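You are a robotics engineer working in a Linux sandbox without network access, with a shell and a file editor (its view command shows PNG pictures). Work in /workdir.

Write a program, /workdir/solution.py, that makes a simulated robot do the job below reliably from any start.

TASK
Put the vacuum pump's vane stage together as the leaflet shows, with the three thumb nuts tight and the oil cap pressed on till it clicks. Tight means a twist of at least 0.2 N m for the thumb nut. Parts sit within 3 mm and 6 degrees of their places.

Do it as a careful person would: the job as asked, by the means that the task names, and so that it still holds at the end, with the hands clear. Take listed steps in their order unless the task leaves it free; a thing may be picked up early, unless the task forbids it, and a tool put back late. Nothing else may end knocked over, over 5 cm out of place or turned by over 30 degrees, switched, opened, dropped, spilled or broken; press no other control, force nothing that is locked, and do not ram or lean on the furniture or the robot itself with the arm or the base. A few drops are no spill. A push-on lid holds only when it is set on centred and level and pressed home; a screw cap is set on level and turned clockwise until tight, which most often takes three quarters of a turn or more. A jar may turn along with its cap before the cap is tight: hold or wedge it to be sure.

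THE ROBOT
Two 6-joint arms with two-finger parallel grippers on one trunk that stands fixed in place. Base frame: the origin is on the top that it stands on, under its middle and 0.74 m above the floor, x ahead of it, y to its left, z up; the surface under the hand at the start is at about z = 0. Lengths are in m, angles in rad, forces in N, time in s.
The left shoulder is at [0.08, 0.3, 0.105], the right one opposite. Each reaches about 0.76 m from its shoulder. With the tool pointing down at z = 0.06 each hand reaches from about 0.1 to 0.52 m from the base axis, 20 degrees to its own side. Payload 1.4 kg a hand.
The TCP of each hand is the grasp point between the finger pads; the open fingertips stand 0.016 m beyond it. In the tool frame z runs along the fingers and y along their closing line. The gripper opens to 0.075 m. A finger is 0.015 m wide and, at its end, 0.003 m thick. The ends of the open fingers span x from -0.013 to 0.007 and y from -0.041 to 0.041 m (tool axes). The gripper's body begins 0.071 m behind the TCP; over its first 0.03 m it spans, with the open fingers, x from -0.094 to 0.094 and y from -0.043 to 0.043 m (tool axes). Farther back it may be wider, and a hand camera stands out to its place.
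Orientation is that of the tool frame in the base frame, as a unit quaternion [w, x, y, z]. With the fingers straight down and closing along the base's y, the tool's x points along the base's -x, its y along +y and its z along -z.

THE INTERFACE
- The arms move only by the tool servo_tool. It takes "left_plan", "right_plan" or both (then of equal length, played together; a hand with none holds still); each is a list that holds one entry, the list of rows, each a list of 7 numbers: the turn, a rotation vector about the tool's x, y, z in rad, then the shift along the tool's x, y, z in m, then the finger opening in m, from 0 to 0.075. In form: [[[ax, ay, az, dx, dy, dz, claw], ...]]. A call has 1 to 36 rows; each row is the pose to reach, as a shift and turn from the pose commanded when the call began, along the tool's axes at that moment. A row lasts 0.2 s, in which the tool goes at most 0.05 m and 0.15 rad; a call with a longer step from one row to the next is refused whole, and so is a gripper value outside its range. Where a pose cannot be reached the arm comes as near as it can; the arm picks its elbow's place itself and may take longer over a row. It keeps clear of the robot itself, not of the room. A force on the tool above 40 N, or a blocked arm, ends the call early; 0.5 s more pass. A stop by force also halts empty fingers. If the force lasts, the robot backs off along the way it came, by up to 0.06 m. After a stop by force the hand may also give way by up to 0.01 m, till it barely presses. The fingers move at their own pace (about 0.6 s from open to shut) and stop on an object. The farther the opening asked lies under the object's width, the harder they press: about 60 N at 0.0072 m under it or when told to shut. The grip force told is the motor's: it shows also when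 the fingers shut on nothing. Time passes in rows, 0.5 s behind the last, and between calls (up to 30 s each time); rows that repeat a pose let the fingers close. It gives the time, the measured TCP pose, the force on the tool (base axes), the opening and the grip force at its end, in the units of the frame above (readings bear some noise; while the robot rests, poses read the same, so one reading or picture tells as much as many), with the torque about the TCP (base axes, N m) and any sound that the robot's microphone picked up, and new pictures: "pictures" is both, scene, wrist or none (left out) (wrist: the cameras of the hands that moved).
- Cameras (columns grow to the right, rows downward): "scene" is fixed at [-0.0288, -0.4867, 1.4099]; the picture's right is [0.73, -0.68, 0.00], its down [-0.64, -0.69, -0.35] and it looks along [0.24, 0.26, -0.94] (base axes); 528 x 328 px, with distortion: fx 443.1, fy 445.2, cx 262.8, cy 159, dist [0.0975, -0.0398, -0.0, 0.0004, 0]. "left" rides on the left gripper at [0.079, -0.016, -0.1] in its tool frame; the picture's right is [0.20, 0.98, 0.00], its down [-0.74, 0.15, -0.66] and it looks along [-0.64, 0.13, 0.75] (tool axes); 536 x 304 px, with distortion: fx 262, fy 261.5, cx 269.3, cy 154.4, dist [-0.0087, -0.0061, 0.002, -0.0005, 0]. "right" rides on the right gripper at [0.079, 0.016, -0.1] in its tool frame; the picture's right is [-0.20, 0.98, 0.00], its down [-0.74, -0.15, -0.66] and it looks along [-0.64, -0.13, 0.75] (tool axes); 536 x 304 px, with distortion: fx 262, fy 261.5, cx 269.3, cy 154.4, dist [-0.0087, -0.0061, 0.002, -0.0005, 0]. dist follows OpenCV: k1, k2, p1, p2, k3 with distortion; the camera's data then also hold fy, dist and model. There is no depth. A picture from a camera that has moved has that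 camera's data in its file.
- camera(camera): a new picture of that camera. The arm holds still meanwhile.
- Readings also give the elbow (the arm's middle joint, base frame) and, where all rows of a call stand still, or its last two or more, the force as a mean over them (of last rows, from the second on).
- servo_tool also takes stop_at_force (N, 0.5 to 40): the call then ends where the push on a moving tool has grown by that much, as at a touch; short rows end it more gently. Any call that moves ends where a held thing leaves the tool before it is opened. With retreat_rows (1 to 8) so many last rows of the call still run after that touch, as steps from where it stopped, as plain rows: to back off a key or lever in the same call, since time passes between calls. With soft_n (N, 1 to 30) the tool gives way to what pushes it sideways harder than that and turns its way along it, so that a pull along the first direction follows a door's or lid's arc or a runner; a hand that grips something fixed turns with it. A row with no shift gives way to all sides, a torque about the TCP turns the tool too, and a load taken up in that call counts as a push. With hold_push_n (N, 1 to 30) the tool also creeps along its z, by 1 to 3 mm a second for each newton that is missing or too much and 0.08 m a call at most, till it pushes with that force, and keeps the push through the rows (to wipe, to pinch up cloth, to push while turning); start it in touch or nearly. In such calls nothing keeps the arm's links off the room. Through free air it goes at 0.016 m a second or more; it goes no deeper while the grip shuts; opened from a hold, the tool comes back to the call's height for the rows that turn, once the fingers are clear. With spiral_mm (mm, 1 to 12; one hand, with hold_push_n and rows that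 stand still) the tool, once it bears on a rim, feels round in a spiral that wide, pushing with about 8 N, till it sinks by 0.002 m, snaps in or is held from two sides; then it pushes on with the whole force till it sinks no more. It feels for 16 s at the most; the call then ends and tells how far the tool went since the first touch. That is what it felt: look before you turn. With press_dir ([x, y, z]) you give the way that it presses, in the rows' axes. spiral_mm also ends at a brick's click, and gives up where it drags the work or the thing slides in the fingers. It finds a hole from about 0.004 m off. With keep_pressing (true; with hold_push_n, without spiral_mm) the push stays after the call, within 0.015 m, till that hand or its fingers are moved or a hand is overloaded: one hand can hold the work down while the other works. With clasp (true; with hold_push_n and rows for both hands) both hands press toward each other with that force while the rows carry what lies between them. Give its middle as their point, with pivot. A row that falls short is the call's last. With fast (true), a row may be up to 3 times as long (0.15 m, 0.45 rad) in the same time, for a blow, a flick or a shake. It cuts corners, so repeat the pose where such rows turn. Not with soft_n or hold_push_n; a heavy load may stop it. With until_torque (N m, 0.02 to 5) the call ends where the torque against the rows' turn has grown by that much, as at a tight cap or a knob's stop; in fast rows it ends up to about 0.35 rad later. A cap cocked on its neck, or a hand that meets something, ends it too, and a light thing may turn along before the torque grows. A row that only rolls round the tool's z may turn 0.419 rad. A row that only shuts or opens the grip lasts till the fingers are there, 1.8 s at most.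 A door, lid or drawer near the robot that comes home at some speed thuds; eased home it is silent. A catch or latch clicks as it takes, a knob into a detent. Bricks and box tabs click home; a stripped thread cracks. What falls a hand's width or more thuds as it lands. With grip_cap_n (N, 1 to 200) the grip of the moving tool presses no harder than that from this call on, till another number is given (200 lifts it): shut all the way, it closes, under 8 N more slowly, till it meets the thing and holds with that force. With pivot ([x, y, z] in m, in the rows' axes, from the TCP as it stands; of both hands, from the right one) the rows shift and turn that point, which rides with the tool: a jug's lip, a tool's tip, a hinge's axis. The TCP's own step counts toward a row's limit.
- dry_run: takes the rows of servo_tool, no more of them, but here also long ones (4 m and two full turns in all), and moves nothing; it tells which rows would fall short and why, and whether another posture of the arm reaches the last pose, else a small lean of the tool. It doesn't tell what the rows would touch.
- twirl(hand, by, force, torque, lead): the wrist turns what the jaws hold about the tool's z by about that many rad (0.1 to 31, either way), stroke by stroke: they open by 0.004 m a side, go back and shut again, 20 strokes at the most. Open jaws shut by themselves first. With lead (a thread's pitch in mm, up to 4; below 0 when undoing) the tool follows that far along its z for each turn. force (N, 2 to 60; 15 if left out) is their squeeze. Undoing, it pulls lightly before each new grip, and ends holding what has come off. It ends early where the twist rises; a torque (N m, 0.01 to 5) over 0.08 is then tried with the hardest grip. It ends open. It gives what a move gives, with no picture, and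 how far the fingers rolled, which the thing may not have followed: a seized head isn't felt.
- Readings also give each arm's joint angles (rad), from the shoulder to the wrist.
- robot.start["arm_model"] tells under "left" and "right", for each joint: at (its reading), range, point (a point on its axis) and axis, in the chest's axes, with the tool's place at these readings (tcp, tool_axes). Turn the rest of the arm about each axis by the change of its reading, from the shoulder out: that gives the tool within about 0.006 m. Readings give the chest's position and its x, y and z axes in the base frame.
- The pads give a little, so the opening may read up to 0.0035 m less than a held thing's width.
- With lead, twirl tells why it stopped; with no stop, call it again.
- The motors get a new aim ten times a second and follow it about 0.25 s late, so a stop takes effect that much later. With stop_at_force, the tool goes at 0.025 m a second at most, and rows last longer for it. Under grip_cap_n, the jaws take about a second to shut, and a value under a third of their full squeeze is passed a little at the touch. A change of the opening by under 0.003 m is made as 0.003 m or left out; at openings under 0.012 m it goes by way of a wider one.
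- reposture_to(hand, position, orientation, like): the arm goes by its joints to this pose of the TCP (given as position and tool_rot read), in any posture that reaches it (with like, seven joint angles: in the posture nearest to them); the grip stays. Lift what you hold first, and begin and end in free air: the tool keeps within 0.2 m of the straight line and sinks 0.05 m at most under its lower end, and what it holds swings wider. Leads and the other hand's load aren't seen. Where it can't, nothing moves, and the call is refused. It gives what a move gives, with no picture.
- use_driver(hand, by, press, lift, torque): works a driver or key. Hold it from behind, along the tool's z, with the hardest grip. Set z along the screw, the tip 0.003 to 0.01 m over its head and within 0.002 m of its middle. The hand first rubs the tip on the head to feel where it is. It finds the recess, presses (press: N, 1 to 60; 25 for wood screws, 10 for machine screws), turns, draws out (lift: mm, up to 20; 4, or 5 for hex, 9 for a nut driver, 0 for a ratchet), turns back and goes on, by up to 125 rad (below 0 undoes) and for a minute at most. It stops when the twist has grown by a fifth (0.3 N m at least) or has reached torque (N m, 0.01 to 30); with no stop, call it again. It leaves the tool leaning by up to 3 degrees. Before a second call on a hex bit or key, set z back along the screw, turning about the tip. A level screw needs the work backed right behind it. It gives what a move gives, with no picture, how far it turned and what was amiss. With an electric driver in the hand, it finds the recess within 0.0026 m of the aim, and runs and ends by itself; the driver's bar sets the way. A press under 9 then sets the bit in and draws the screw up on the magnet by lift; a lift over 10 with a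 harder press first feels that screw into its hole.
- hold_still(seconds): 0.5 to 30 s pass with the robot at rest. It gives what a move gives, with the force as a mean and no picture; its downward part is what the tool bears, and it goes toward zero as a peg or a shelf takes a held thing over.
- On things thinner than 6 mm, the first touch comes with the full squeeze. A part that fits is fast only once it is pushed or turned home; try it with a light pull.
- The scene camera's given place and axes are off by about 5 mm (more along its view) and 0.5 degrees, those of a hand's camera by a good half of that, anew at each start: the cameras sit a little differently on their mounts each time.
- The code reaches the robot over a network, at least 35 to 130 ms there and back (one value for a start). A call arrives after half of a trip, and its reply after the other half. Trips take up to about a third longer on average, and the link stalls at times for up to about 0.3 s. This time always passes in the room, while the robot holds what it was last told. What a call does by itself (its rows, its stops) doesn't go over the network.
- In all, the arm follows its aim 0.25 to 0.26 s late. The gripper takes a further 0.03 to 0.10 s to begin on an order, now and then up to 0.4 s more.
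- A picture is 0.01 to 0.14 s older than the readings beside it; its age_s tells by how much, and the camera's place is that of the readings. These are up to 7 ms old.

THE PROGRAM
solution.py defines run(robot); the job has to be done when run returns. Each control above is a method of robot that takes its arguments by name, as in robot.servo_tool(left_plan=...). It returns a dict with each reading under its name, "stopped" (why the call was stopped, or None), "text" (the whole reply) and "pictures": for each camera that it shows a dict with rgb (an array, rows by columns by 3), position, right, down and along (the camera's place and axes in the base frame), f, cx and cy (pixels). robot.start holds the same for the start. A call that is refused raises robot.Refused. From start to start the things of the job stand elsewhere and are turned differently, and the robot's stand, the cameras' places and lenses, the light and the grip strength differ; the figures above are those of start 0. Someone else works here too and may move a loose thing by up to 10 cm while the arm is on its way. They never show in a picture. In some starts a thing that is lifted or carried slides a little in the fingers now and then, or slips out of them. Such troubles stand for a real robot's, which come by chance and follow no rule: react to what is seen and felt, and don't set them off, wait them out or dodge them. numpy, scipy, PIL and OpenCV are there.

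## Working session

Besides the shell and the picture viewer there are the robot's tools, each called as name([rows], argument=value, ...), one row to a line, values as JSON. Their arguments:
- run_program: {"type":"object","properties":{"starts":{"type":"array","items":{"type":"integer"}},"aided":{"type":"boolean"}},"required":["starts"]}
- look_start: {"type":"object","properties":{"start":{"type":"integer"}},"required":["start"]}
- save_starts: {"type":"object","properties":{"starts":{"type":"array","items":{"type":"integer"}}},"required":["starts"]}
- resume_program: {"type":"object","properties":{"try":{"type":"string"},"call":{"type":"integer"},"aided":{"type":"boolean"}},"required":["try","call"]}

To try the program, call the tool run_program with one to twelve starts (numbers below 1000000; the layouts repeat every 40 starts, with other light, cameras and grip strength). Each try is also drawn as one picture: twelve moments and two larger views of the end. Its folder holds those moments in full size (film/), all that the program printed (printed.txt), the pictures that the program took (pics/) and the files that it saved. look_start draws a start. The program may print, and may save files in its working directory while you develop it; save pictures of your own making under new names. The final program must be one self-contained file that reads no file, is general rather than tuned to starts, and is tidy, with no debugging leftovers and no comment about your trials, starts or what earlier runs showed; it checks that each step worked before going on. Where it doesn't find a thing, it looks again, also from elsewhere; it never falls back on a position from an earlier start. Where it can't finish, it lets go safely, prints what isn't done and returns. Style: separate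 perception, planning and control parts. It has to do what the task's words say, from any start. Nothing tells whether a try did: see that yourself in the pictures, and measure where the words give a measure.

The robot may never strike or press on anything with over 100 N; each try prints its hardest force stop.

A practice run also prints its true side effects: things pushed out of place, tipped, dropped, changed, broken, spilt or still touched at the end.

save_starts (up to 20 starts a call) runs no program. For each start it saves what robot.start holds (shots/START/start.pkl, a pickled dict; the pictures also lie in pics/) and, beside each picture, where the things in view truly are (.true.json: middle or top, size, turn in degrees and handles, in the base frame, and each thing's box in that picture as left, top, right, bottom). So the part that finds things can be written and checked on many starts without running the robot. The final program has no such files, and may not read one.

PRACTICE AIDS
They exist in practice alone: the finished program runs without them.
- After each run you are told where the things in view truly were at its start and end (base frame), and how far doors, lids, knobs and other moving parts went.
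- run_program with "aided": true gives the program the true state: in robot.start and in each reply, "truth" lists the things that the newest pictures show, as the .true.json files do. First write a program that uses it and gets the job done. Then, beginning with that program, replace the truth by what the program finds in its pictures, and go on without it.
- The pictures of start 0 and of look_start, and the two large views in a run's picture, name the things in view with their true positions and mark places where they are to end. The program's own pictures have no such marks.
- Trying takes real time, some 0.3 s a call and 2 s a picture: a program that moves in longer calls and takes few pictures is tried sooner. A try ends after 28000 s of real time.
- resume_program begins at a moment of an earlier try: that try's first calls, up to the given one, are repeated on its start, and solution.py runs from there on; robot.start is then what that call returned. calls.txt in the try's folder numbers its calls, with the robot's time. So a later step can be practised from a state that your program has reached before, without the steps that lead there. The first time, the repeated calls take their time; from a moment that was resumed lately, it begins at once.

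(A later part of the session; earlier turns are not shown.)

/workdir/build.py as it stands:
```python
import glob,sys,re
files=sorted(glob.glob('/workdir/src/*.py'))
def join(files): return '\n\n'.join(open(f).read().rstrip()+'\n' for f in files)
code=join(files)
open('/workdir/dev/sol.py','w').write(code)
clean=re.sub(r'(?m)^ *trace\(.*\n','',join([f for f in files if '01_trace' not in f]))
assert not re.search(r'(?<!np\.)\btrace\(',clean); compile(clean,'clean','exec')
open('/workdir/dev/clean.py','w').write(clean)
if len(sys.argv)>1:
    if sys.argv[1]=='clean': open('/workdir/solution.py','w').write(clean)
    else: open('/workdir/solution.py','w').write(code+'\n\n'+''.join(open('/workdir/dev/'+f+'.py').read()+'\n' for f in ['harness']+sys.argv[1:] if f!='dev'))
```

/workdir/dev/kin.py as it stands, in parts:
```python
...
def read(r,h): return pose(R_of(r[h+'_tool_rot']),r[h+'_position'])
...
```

View /workdir/tmp/a.png

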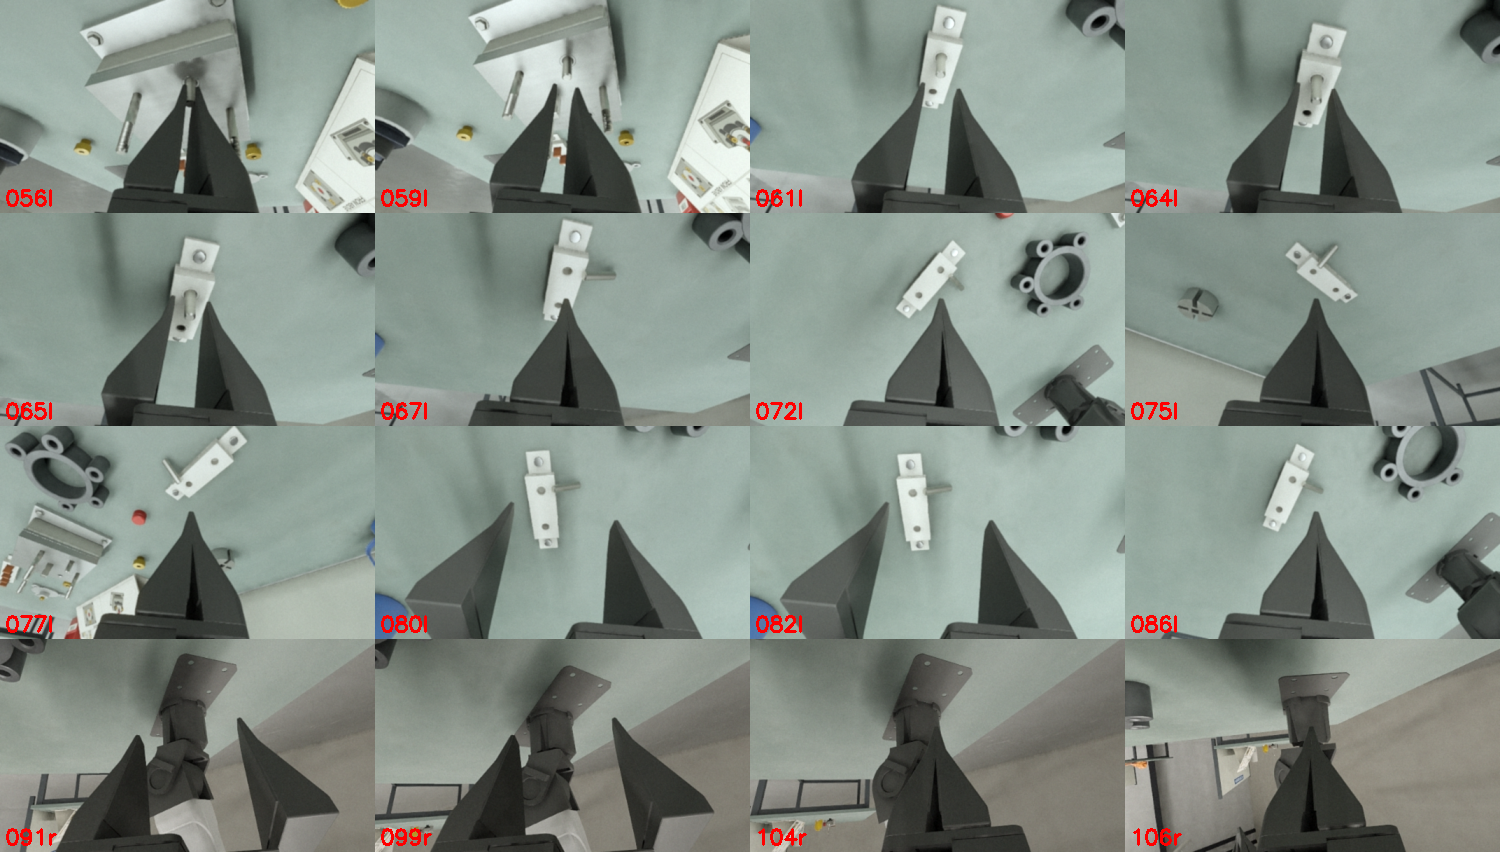

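```bash
cd /workdir && ls && diff <(cat src_bak16/*.py) <(cat src/*.py) | head -150
```

```text
build.py
calls.pkl
dev
events.pkl
pics
runs
shots
solution.py
src
src_bak1
src_bak10
src_bak11
src_bak12
src_bak13
src_bak14
src_bak15
src_bak16
src_bak2
src_bak3
src_bak4
src_bak5
src_bak6
src_bak7
src_bak8
src_bak9
start0
tmp
trace.txt
1540a1541,1549
>     def ways_out(self, hand):
>         """Short paths out of a cramped posture that come no nearer to any thing, the roomiest first."""
>         steps = self.random.normal(0, [0.08, 0.06, 0.08, 0.1, 0.1, 0.15], (400, 1, 6))
>         paths = hand.q + steps * np.linspace(0, 1, 5)[:, None]
>         clear = self.clearance(hand, paths.reshape(-1, 6), hand.gap).reshape(-1, 5)
>         merit = self.elbow_room(hand, paths.reshape(-1, 6)).reshape(-1, 5).mean(1) + np.minimum(clear[:, -1], 0.02) / 2
>         usable = (clear.min(1) > min(clear[0, 0] - MM, 0.014)) & (joint_margin(paths[:, -1]) > 0)
>         return paths[usable][np.argsort(-merit[usable])[:40]]
> 
1823c1832,1833
<         if reply.get("stopped") or any("out of reach" in key for key in reply):
---
>         self.held_back = any("out of reach" in key for key in reply)
>         if reply.get("stopped") or self.held_back:
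2127a2138,2147
>             if arm.held_back:
>                 self.edge_away(arm)
> 
>     def edge_away(self, arm):
>         """Frees a hand that the robot holds back from its own body, by the best way that the robot allows."""
>         for path in self.planner.ways_out(arm.hand):
>             if arm.can_follow(path[1:], arm.opening):
>                 trace("edging away", path[-1] - path[0])
>                 arm.follow(path, stride=0.012, learn=False)
>                 return
2129a2150
>         """Takes a free route to a posture, and another if the robot holds the arm back far from it."""
2133,2136c2154,2161
<         path = self.planner.route(arm.hand, goal, max(arm.hand.gap, opening or 0))
<         if opening is not None:
<             arm.opening = opening
<         arm.follow(path, look=look)
---
>         for _ in range(4):
>             path = self.planner.route(arm.hand, goal, max(arm.hand.gap, opening or 0))
>             if opening is not None:
>                 arm.opening = opening
>             arm.follow(path, look=look)
>             if not arm.held_back or abs(goal - arm.hand.q).max() < 0.3:
>                 return
>             self.edge_away(arm)
```

```bash
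cd /workdir && python build.py clean && awk 'length>120' solution.py | wc -l && wc -l solution.py && python -c "import ast;ast.parse(open('solution.py').read())" && grep -n -i -E "trace\(|open\(|pickle|truth|imwrite" solution.py | head; cp solution.py tmp/solution_078.py; mkdir -p src_bak17 && cp src/*.py src_bak17/
```

```text
0
2517 solution.py
785:        return np.sqrt(np.trace(J @ self.belief.cov @ J.T))
790:        return np.trace(J @ self.belief.cov @ J.T) * np.repeat([1.0, 0.5], 3)
1179:        doubt = np.sqrt(np.trace(cov[3:, 3:]))
1502:    def may_open(self, hand, opening):
2155:        if opening is not None and not self.planner.may_open(arm.hand, opening):
```

run_program(starts=[805,838])

```text
start 805: the program ran to its end; ended at 1522 s after 634 calls; force stops 0; side effects: none; picture: runs/078_start805/film.png
truly, at the start (base frame, m): dowel pin middle [0.38, 0.332, 0.021], turned -90.0 degrees; dowel pin middle [0.38, 0.288, 0.021], turned -90.0 degrees; slotted rotor middle [0.212, 0.296, 0.014], turned 171.0 degrees; stator ring middle [0.155, 0.139, 0.014], turned 162.0 degrees; vane middle [0.23, -0.183, 0.018], turned 0.0 degrees; vane middle [0.23, -0.221, 0.018], turned 0.0 degrees; vane middle [0.23, -0.259, 0.018], turned 0.0 degrees; vane middle [0.23, -0.297, 0.018], turned 0.0 degrees; end cover middle [0.341, -0.316, 0.016], turned -120.0 degrees; thumb nut middle [0.133, -0.01, 0.011], turned -99.0 degrees; thumb nut middle [0.041, -0.169, 0.011], turned 110.0 degrees; thumb nut middle [0.42, -0.059, 0.011], turned 78.0 degrees; oil cap middle [0.169, -0.131, 0.008], turned 30.0 degrees; leaflet middle [0.636, -0.101, 0.133], turned -88.0 degrees; oil can middle [0.66, 0.5, 0.093], turned -75.0 degrees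; parts bin middle [0.62, -0.58, 0.063], turned -92.0 degrees
truly, at the end (base frame, m): dowel pin middle [0.323, 0.041, 0.057], turned 149.0 degrees; stator ring middle [0.309, 0.0, 0.066], turned -90.0 degrees; end cover middle [0.31, 0.0, 0.095], turned -90.0 degrees; thumb nut middle [0.347, 0.0, 0.099], turned -102.0 degrees; thumb nut middle [0.277, -0.041, 0.099], turned 175.0 degrees; thumb nut middle [0.277, 0.041, 0.099], turned 7.0 degrees; oil cap middle [0.3, 0.0, 0.11], turned -32.0 degrees
The vane stage is together, the nuts are tight and the cap is on.

start 838: the program ran to its end; ended at 1287 s after 518 calls; force stops 0; side effects: none; picture: runs/078_start838/film.png
truly, at the start (base frame, m): dowel pin middle [0.38, 0.232, 0.021], turned -90.0 degrees; dowel pin middle [0.38, 0.188, 0.021], turned -90.0 degrees; slotted rotor middle [0.155, 0.148, 0.014], turned -131.0 degrees; stator ring middle [0.421, 0.051, 0.014], turned 0.0 degrees; end cover middle [0.368, -0.35, 0.016], turned -84.0 degrees; thumb nut middle [0.351, -0.238, 0.011], turned -43.0 degrees; thumb nut middle [0.444, -0.183, 0.011], turned 130.0 degrees; thumb nut middle [0.411, -0.126, 0.011], turned -135.0 degrees; oil cap middle [0.174, 0.076, 0.008], turned -86.0 degrees; leaflet middle [0.601, -0.323, 0.133], turned -91.0 degrees; oil can middle [0.66, 0.4, 0.093], turned -75.0 degrees
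truly, at the end (base frame, m): dowel pin middle [0.323, -0.059, 0.057], turned -91.0 degrees; slotted rotor middle [0.297, -0.1, 0.066], turned 0.0 degrees; stator ring middle [0.309, -0.1, 0.066], turned -90.0 degrees; vane middle [0.317, -0.1, 0.066], turned -1.0 degrees; vane middle [0.297, -0.081, 0.066], turned 90.0 degrees; vane middle [0.297, -0.119, 0.066], turned 90.0 degrees; vane middle [0.28, -0.1, 0.066], turned 0.0 degrees; end cover middle [0.31, -0.1, 0.095], turned -90.0 degrees; thumb nut middle [0.347, -0.1, 0.099], turned 15.0 degrees; thumb nut middle [0.277, -0.141, 0.099], turned 20.0 degrees; thumb nut middle [0.277, -0.059, 0.099], turned 112.0 degrees; oil cap middle [0.3, -0.1, 0.11], turned -128.0 degrees; leaflet middle [0.601, -0.323, 0.133], turned -91.0 degrees
The vane stage is together, the nuts are tight and the cap is on.
```

```bash
cd /workdir && wc -l src/*.py && cat src/35_world.py
```

```text
    29 src/00_head.py
     2 src/01_trace.py
   135 src/10_geometry.py
   308 src/20_shapes.py
   155 src/25_kinds.py
   408 src/30_perception.py
   345 src/35_world.py
   383 src/50_planning.py
   227 src/60_control.py
   536 src/70_job.py
  2528 total
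def in_work_area(points):
    """Whether an arm can get to a thing there."""
    x, y, _ = points.T
    return (np.hypot(x - 0.06, abs(y) - 0.3) < 0.71) & (x > -0.05) & (x < 0.7)


class Thing(Frame):
    """A thing of the job. Its parent is the hand that holds it, the thing it sits in, or None."""

    def __init__(self, belief, kind, parent, local, sigma):
        super().__init__(belief, parent, local, sigma)
        self.kind, self.shape, self.name = kind, kind.shape, kind.name
        self.seen = None  # in the newest picture: True, False (missing) or None (out of sight)
        self.support = 0.0  # the share of its outline that showed at its last sighting
        self.fitted = False
        self.barred = {}  # for each hand, the grips that have not worked where it is now
        self.misses = 0  # how often the fingers have come down on it there in vain

    def is_small_and_loose(self):
        return self.parent is None and self.shape.radius < 0.04

    def bar(self, hand, k):
        """Rules out a grip, and those that are much like it."""
        alike = np.linalg.norm(self.kind.grips - self.kind.grips[k], axis=(1, 2)) < 0.15
        self.barred[hand] = self.barred.get(hand, False) | alike & (self.kind.asides == self.kind.asides[k])

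    def middle(self):
        return apply(self.pose(), self.shape.middle[None])[0]

    def jolt(self):
        """The covariance of what a push or a slide may do to the pose between two pictures."""
        if isinstance(self.parent, Hand):
            from_pads = adjoint(inverse(self.local) @ shift(0, 0, 0.008))
            return from_pads @ np.diag(np.square([0.01, 0.07, 0.02, 1.5 * MM, 0.15 * MM, 2 * MM])) @ from_pads.T
        if self.parent is None and len(self.kind.grips):
            return level(self.pose(), spread(0.1, 4, 2.5, 0.1))
        return np.diag(spread(1, 2, 1, 1) ** 2)


class World:
    """Both hands and all things found so far."""

    def __init__(self):
        self.belief = Belief()
        self.hands = {name: Hand(self.belief, name) for name in ("left", "right")}
        self.things, self.picture, self.viewer = [], None, None
        self.lost_near, self.picked_from, self.lenience = None, {}, {}

    def add(self, kind, local, sigma, parent=None):
        self.things.append(Thing(self.belief, kind, parent, local, sigma))
        return self.things[-1]

    def all(self, kind):
        return [thing for thing in self.things if thing.kind is kind]

    def distance(self, points, but=None, size=0.0):
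        """How far each point is from the nearest known thing that is bigger than a size."""
        distances = [thing.shape.distance(apply(inverse(thing.pose()), points))
                     for thing in self.things if thing is not but and thing.shape.radius > size]
        return np.min([np.ones(len(points)), *distances], axis=0)

    def nip(self, hand, thing, point, sigma):
        """Notes that the pads hold the thing, and have drawn a point of it to their middle."""
        self.picked_from[thing.kind] = [thing.pose()]
        thing.barred, thing.misses, thing.fitted = {}, 0, False
        local = inverse(hand.pose()) @ thing.pose()
        thing.put(hand, shift(-apply(local, point[None])[0] * Y) @ local, sigma)
        hand.held, hand.held_gap = thing, hand.gap

    def grasp(self, hand, thing, k):
        """Notes that the pads hold the thing in one of its proper grips, and have squared it up."""
        grip = thing.kind.grips[k]
        closing, point = grip[:3, 1], grip[:3, 3]
        self.nip(hand, thing, point, spread(1.2, 3, 0.7 + 20 * thing.shape.radius, 0.5))
        rows = np.array([np.r_[np.cross(point, closing), closing] / (0.15 * MM),
                         np.r_[np.cross(Z, closing), 0, 0, 0] / (0.3 * DEG)])
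        self.belief.update(hand, thing, inverse(grip), rows.T @ rows)

    def release(self, hand, thing, parent, local, sigma):
        """Notes where a thing has been let go, or has slipped out."""
        thing.put(parent, local, sigma)
        hand.held = None
        if thing not in self.things:
            self.things.append(thing)

    def lose(self, thing):
        """Forgets a thing that is no longer where it was, but for where to begin looking."""
        self.things.remove(thing)
        self.lost_near = thing.middle() * [1, 1, 0.2]
        if isinstance(thing.parent, Hand):
            thing.parent.held = None

    def touch(self, thing, height):
        """Notes that a held thing stands on something at a height. A picture tells its distance poorly,
        so the estimate gives way along the line of sight."""
        T = thing.pose()
        ray = unit(T[:3, 3] - thing.parent.camera.pose()[:3, 3])
        slide = np.clip((height - T[2, 3]) / ray[2], -0.005, 0.005)
        thing.local = thing.local @ shift(T[:3, :3].T @ ray * slide * 0.7)

    def blockers(self, hand, thing=None):
        """What may hide the thing from the hand's camera, with the poses in that camera."""
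        into = inverse(hand.camera.pose())
        found = [(hand.fingers(), inverse(hand.camera.local))]
        for other in self.things:
            if other is not thing:
                if thing is not None:
                    a, b = (apply(into @ t.pose(), t.shape.middle[None])[0] for t in (thing, other))
                    if angle_between(a, b) > 1.3 * (thing.shape.radius / norm(a) + other.shape.radius / norm(b)):
                        continue
                found.append((other.shape, into @ other.pose()))
        return found

    def look(self, hand, data):
        """Brings the estimates in line with a new picture from the hand's camera."""
        self.picture, self.viewer = Picture(data, covered_rows=48), hand
        if hand.held is None and hand.gap > 0.014 and hand.finger_looks < 8:
            self.sight_fingers(hand)
        eye = hand.camera.pose()[:3, 3]
        for thing in sorted(self.things, key=lambda t: norm(t.pose()[:3, 3] - eye) / min(t.shape.radius, 0.1)):
            thing.seen = self.sight(hand, thing, overview=eye[2] > 0.33)

    def sight_fingers(self, hand):
        T, J = self.belief.relation(hand.camera, hand)
        fit = fit_shape(self.picture, hand.fingers(), T, 2 * J @ self.belief.cov @ J.T)
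        if fit and fit.support > 0.6:
            self.belief.update(hand.camera, hand, fit.T, 0.3 * fit.information, 0.3 * fit.pull)
            hand.finger_looks += 1

    def sight(self, hand, thing, overview):
        """Fits a known thing to the newest picture. Tells whether it is there; None if that doesn't show."""
        T, J = self.belief.relation(hand.camera, thing)
        cov = J @ self.belief.cov @ J.T
        doubt = np.sqrt(np.trace(cov[3:, 3:]))
        if overview:
            most = 0.02 if thing.kind is LEAFLET else 1.5 * thing.shape.radius  # its print has many straight lines
            if thing.parent is not None or norm(T[:3, 3]) > 0.65 or doubt > most:
                return None
        elif thing.kind is LEAFLET or norm(T[:3, 3]) > 0.22 + 3 * thing.shape.radius:
            return None
        blockers, jolt = self.blockers(hand, thing), thing.jolt()
        fit = fit_shape(self.picture, thing.shape, T, 2 * cov + 0.05 * jolt, blockers)
        if fit is None or fit.length < 30 + min(1.2 * thing.shape.radius / MM, 150):
            return None
        if fit.support < 0.7:
            moved = fit_shape(self.picture, thing.shape, T, 2 * cov + jolt, blockers)
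            lead = 0.05 if len(thing.kind.grips) else 0.2  # a fixed thing shifts only by a jolt to the hand
            if moved and moved.support > fit.support + lead + 6 / fit.length:
                fit = moved
        if overview:
            fit.soften(hand.curvature())
        trace("sight", hand, thing, fit, T, cov)
        thing.support = fit.support
        if fit.support < (self.proof(thing.kind, fit, 0.7) if doubt > 0.01 else 0.45):
            return thing.parent is hand and fit.length > 400 and self.regain(hand, thing, blockers)
        if fit.surprise(T, cov) > 25:
            if thing.kind is LEAFLET:
                return None
            if not len(thing.kind.grips):
                self.belief.loosen(hand.slot[12:], 2 * hand.SLACK)
            elif fit.support < 0.6 or fit.surprise(T, cov + 4 * jolt) > 25:
                return None
            else:
                size = next(s for s in (0.03, 0.1, 0.3, 1, 4) if s == 4 or fit.surprise(T, cov + s * jolt) < 10)
                self.belief.cov[np.ix_(thing.slot, thing.slot)] += size * jolt
        trust = 0.2 if overview else 1.0
        self.belief.update(hand.camera, thing, fit.T, trust * fit.information, trust * fit.pull)
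        return True

    def shows_plainly(self, thing):
        """Whether the newest picture leaves no doubt about a thing. A pin mirrors the table, and never does better
        than just show."""
        return thing.seen and (thing.kind is PIN or thing.support > 0.57 - self.lenience.get(thing.kind, 0.0))

    def may_lean(self, kind):
        return kind in (ROTOR, RING, COVER) and self.lost_near is not None

    def proof(self, kind, fit, usual):
        """The share of an outline that has to show. A leaning disc shows less, but a long outline seldom
        fits by chance."""
        is_long = self.may_lean(kind) and kind.shape.radius > 0.04 and fit.length > 600
        return min(usual - self.lenience.get(kind, 0.0), 0.58 if is_long else 1.0)

    def regain(self, hand, thing, blockers):
        """Looks for a big held thing that has slid or tipped far in the fingers. Tells whether it shows."""
        pads, cov = shift(0, 0, 0.008), thing.jolt() + np.diag(spread(2, 2, 0.4, 0.4) ** 2)
        slides = [pads @ twist([roll, tilt, 0, 0, 0, z]) @ inverse(pads)
                  for roll, tilt, z in itertools.product((-0.15, 0, 0.15), (-0.3, 0, 0.3), (0, 0.008, 0.014))]
        fits = [fit_shape(self.picture, thing.shape, inverse(hand.camera.local) @ slide @ thing.local, cov, blockers)
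                for slide in slides]
        fit = max(fits, key=lambda fit: fit.support if fit and fit.length > 400 else 0)
        trace("regain", fit and fit.support)
        if not fit or fit.support < 0.5:
            return False
        thing.put(hand, hand.camera.local @ fit.T, spread(3, 3, 3, 3))
        self.belief.update(hand.camera, thing, fit.T, fit.information, fit.pull)
        return True

    def shows_colour(self, thing, spots):
        """Whether the newest picture has the colour of a thing at some spots of it."""
        spots = apply(inverse(self.viewer.camera.pose()) @ thing.pose(), spots)
        in_view = self.picture.shows(self.picture.project(spots)).all()
        return in_view and self.picture.shows_colour(thing.kind.colour, spots)

    def sort_ends(self, cap):
        """Turns the estimate of the cap end for end if its dark bore says so. Tells whether an end shows."""
        T, middle = inverse(self.viewer.camera.pose()) @ cap.pose(), cap.shape.middle
        facing = unit(inverse(T)[:3, 3] - middle)[2]
        if abs(facing) < 0.45:
            return False
        radii = np.reshape([2.5 * MM, 8.5 * MM], (2, 1, 1))
        rings = apply(T, middle * (1 + np.sign(facing)) + spin(Z, ALL_ROUND * DEG)[:, :3, 0] * radii)
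        inner, outer = np.median(self.picture.sample(self.picture.rgb, self.picture.project(rings))[..., 0], axis=1)
        trace("cap end", round(facing, 2), round(inner), round(outer))
        if (inner < 0.7 * outer) != (facing < 0):
            cap.turn_by(shift(2 * middle) @ spin(X, np.pi))
        return True

    def sort_lugs(self, ring):
        """Turns the estimate of the ring by whole lugs if the newest picture shows the gap between them elsewhere."""
        T, turns = inverse(self.viewer.camera.pose()) @ ring.pose(), spin(Z, np.arange(6) * np.pi / 3)
        blockers, cov = self.blockers(self.viewer, ring), np.diag(spread(0.5, 0.5, 0.5, 0.5) ** 2)
        fits = [Outline(self.picture, ring.shape, way, blockers).refine(way, way, cov, (1.5,)) for way in T @ turns]
        evidence = np.array([(fit.support - 0.4) * fit.length for fit in fits])
        trace("lugs", (evidence - evidence[0]).round(), round(unit(inverse(T)[:3, 3])[2], 2))
        if unit(inverse(T)[:3, 3])[2] > 0.5 and evidence.max() > evidence[0] + 15:
            ring.turn_by(turns[evidence.argmax()])

    # ---- finding things. Once one has been lost, they may lie any way, and on top of others.

    def discover(self, kind):
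        """Adds a thing of the kind if the newest picture shows one that isn't known yet."""
        camera, shape = self.viewer.camera.pose(), kind.shape
        blockers, fits = self.blockers(self.viewer), []
        tilt, yaw = (2.5, 3) if self.lost_near is None else (5, 6)
        streaks = lying_pins(self.picture, camera) if kind is PIN else []
        for k, T in enumerate(streaks + self.candidates(camera, kind)):
            prior = inverse(camera) @ T
            ray = np.r_[0, 0, 0, unit(inverse(prior)[:3, 3])] * 0.012
            cov = level(T, spread(tilt, yaw, 2 + 10 * shape.radius, 0.1)) + np.outer(ray, ray)
            fit = fit_shape(self.picture, shape, prior, cov, blockers)
            if fit is not None and fit.length > 0.4 * Outline(self.picture, shape, fit.T).length:
                fit.support += 0.4 * (k < len(streaks))
                fits.append((fit, T))
        fits.sort(key=lambda f: 6 / f[0].length - f[0].support)
        rays = [apply(fit.T, shape.middle[None])[0] for fit, _ in fits]
        for k, (fit, T) in enumerate(fits):
            beaten = any(angle_between(better, rays[k]) * norm(better) < min(shape.radius, 0.04) for better in rays[:k])
            if not beaten and self.is_convincing(kind, fit) and not self.may_be_known(kind, rays[k]):
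                return self.admit(kind, fit, T)
        return None

    def candidates(self, camera, kind):
        """Rough poses at which the newest picture may show a thing of the kind."""
        if kind is LEAFLET:
            places = np.mgrid[0.3:0.75:0.008, -0.7:0.7:0.008, 0:1].reshape(3, -1).T
            return scan(self.picture, camera, *upper_edges(kind.shape, np.eye(4)), places,
                        spin(Z, np.arange(-0.6, 0.6, 0.03)), 8)
        table = np.mgrid[-0.15:0.72:0.004, -0.85:0.85:0.004, 0:1].reshape(3, -1).T
        seen = apply(inverse(camera), table)
        table = table[(room_in_view(seen) > -0.06) & (norm(seen) < min(0.64, 1.8 * camera[2, 3])) & in_work_area(table)]
        found, places = list(self.picked_from.get(kind, ())), self.resting_places(table, kind)
        for rest in kind.rests[:1 if self.lost_near is None else None]:
            middles = apply(inverse(camera), places + apply(rest, kind.shape.middle[None]))
            likely = room_in_view(middles) > 0.005
            if len(kind.grips):
                spots = middles[likely, None] + (kind.spots - kind.shape.middle) * rest[2, 2]
                likely[likely] = self.picture.shows_colour(kind.colour, spots)
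            found += scan(self.picture, camera, *upper_edges(kind.shape, rest), places[likely],
                          spin(Z, kind.yaws(rest)) @ rest, 8)
        if self.may_lean(kind):
            found += leaning_discs(self.picture, camera, kind.shape, self.leaning_places(camera, table))
        return found

    def leaning_places(self, camera, table):
        """Places in view, above some places of the table, for the middle of a disc that leans or stands on edge."""
        places = np.concatenate([table + height * Z for height in np.arange(0.022, 0.12, 0.016)])
        places = places[(room_in_view(apply(inverse(camera), places)) > -0.01) & (STAND.distance(places) > 0.012)]
        room = self.distance(places, size=0.04)
        borne = (places[:, 2] < 0.06) | (room < 0.035)
        return places[(room > 0.004) & borne & (self.distance(places, size=0.2) > 0.045)]

    def resting_places(self, table, kind):
        """Free places, at or above some places of the table, on which a thing of the kind may rest."""
        places = table
        for thing in self.things if self.lost_near is not None else ():
            T = thing.pose()
            for solid in thing.shape.solids:
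                top = solid.corners[:, 2].max() * Z
                above = solid.distance(apply(inverse(T), table) * [1, 1, 0] + top) < 0.3 * kind.shape.radius
                places = np.r_[places, table[above] + T[2, 3] * Z + top]
        return places[self.distance(places + 3 * MM * Z, size=0.7 * kind.shape.radius) > 2 * MM]

    def is_convincing(self, kind, fit):
        if (fit.support < self.proof(kind, fit, kind.proof)
                or self.picture.shows_colour(kind.colour, apply(fit.T, kind.spots)) == kind.plain):
            return False
        if kind is LEAFLET:
            return fit.length > 200 and np.linalg.eigvalsh(fit.information[3:5, 3:5]).min() > (2 * MM) ** -2
        halo = apply(fit.T, kind.shape.middle[None]) + 0.045 * spin(Z, ALL_ROUND * DEG)[:, :3, 0]
        if kind.shape.radius < 0.04 and self.picture.shows_colour(red, halo, 0.33):  # a bit of a red bin
            return False
        T = self.viewer.camera.pose() @ fit.T
        middle = apply(T, kind.shape.middle[None])
        room = min(self.distance(middle, size=0.7 * kind.shape.radius)[0], STAND.distance(middle)[0] + 0.01)
        unhidden = 0.8 if self.lost_near is None else 0.55
        return (in_work_area(middle)[0] and room > min(middle[0, 2] - kind.shape.lowest(T), 0.014) / 4
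                and np.mean(room_in_view(apply(fit.T, kind.shape.corners)) > -0.008) > self.proof(kind, fit, 0.85)
                and fit.length > unhidden * Outline(self.picture, kind.shape, fit.T).length)

    def may_be_known(self, kind, middle):
        """Whether a known thing of the kind may have its middle there, in the frame of the camera."""
        for thing in self.all(kind):
            T, J = self.belief.relation(self.viewer.camera, thing)
            J, miss = T[:3, :3] @ J[3:], middle - apply(T, kind.shape.middle[None])[0]
            cov = J @ self.belief.cov @ J.T + np.eye(3) * (4 * MM) ** 2 + np.outer(middle, middle) * 0.04 ** 2
            if miss @ np.linalg.solve(cov, miss) < 14:
                return True
        return False

    def admit(self, kind, fit, T):
        """Adds a thing that was fitted near the pose T. It rests on the table unless it leans or overhangs another."""
        camera = self.viewer.camera
        footprint = apply(camera.pose() @ fit.T, kind.shape.skin) * [1, 1, 0] + 4 * MM * Z
        overhangs = self.lost_near is not None and self.distance(footprint).min() < -2 * MM
        if overhangs or self.may_lean(kind) and 1e-6 < abs(T[2, 2]) < 0.99:
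            thing = self.add(kind, T, spread(10, 10, 50, 5))
        else:
            yaw = 0.1 if len(kind.yaws(T)) == 1 else 20
            thing = self.add(kind, shift(0, 0, -kind.shape.lowest(T)) @ T, spread(0.05, yaw, 50, 0.2))
            if kind is ROTOR:  # on its rim, it may rest at any roll
                self.belief.loosen(thing.slot[2:3], 12 * DEG)
        fit.soften(self.viewer.curvature())
        self.belief.update(camera, thing, fit.T, 0.2 * fit.information, 0.2 * fit.pull)
        thing.seen, thing.support = True, fit.support
        trace("found", kind.name, round(fit.support, 2), round(fit.length), (thing.middle() / MM).round(1), thing.pose()[:3, 2].round(2), round(yaw_of(thing.pose()) / DEG))
        for other in self.things[:-1]:
            if (other.parent is None and other.shape.radius < 0.7 * kind.shape.radius
                    and self.distance(other.middle()[None], but=other)[0] < 0):
                self.things.remove(other)  # it was only a part of this one
        if kind in CONTENTS:
            content, places = CONTENTS[kind]
            for place in places:
                self.add(content, shift(np.array(place) * MM), spread(0.7, 1, 0.4, 0.2), thing)
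        return thing
```

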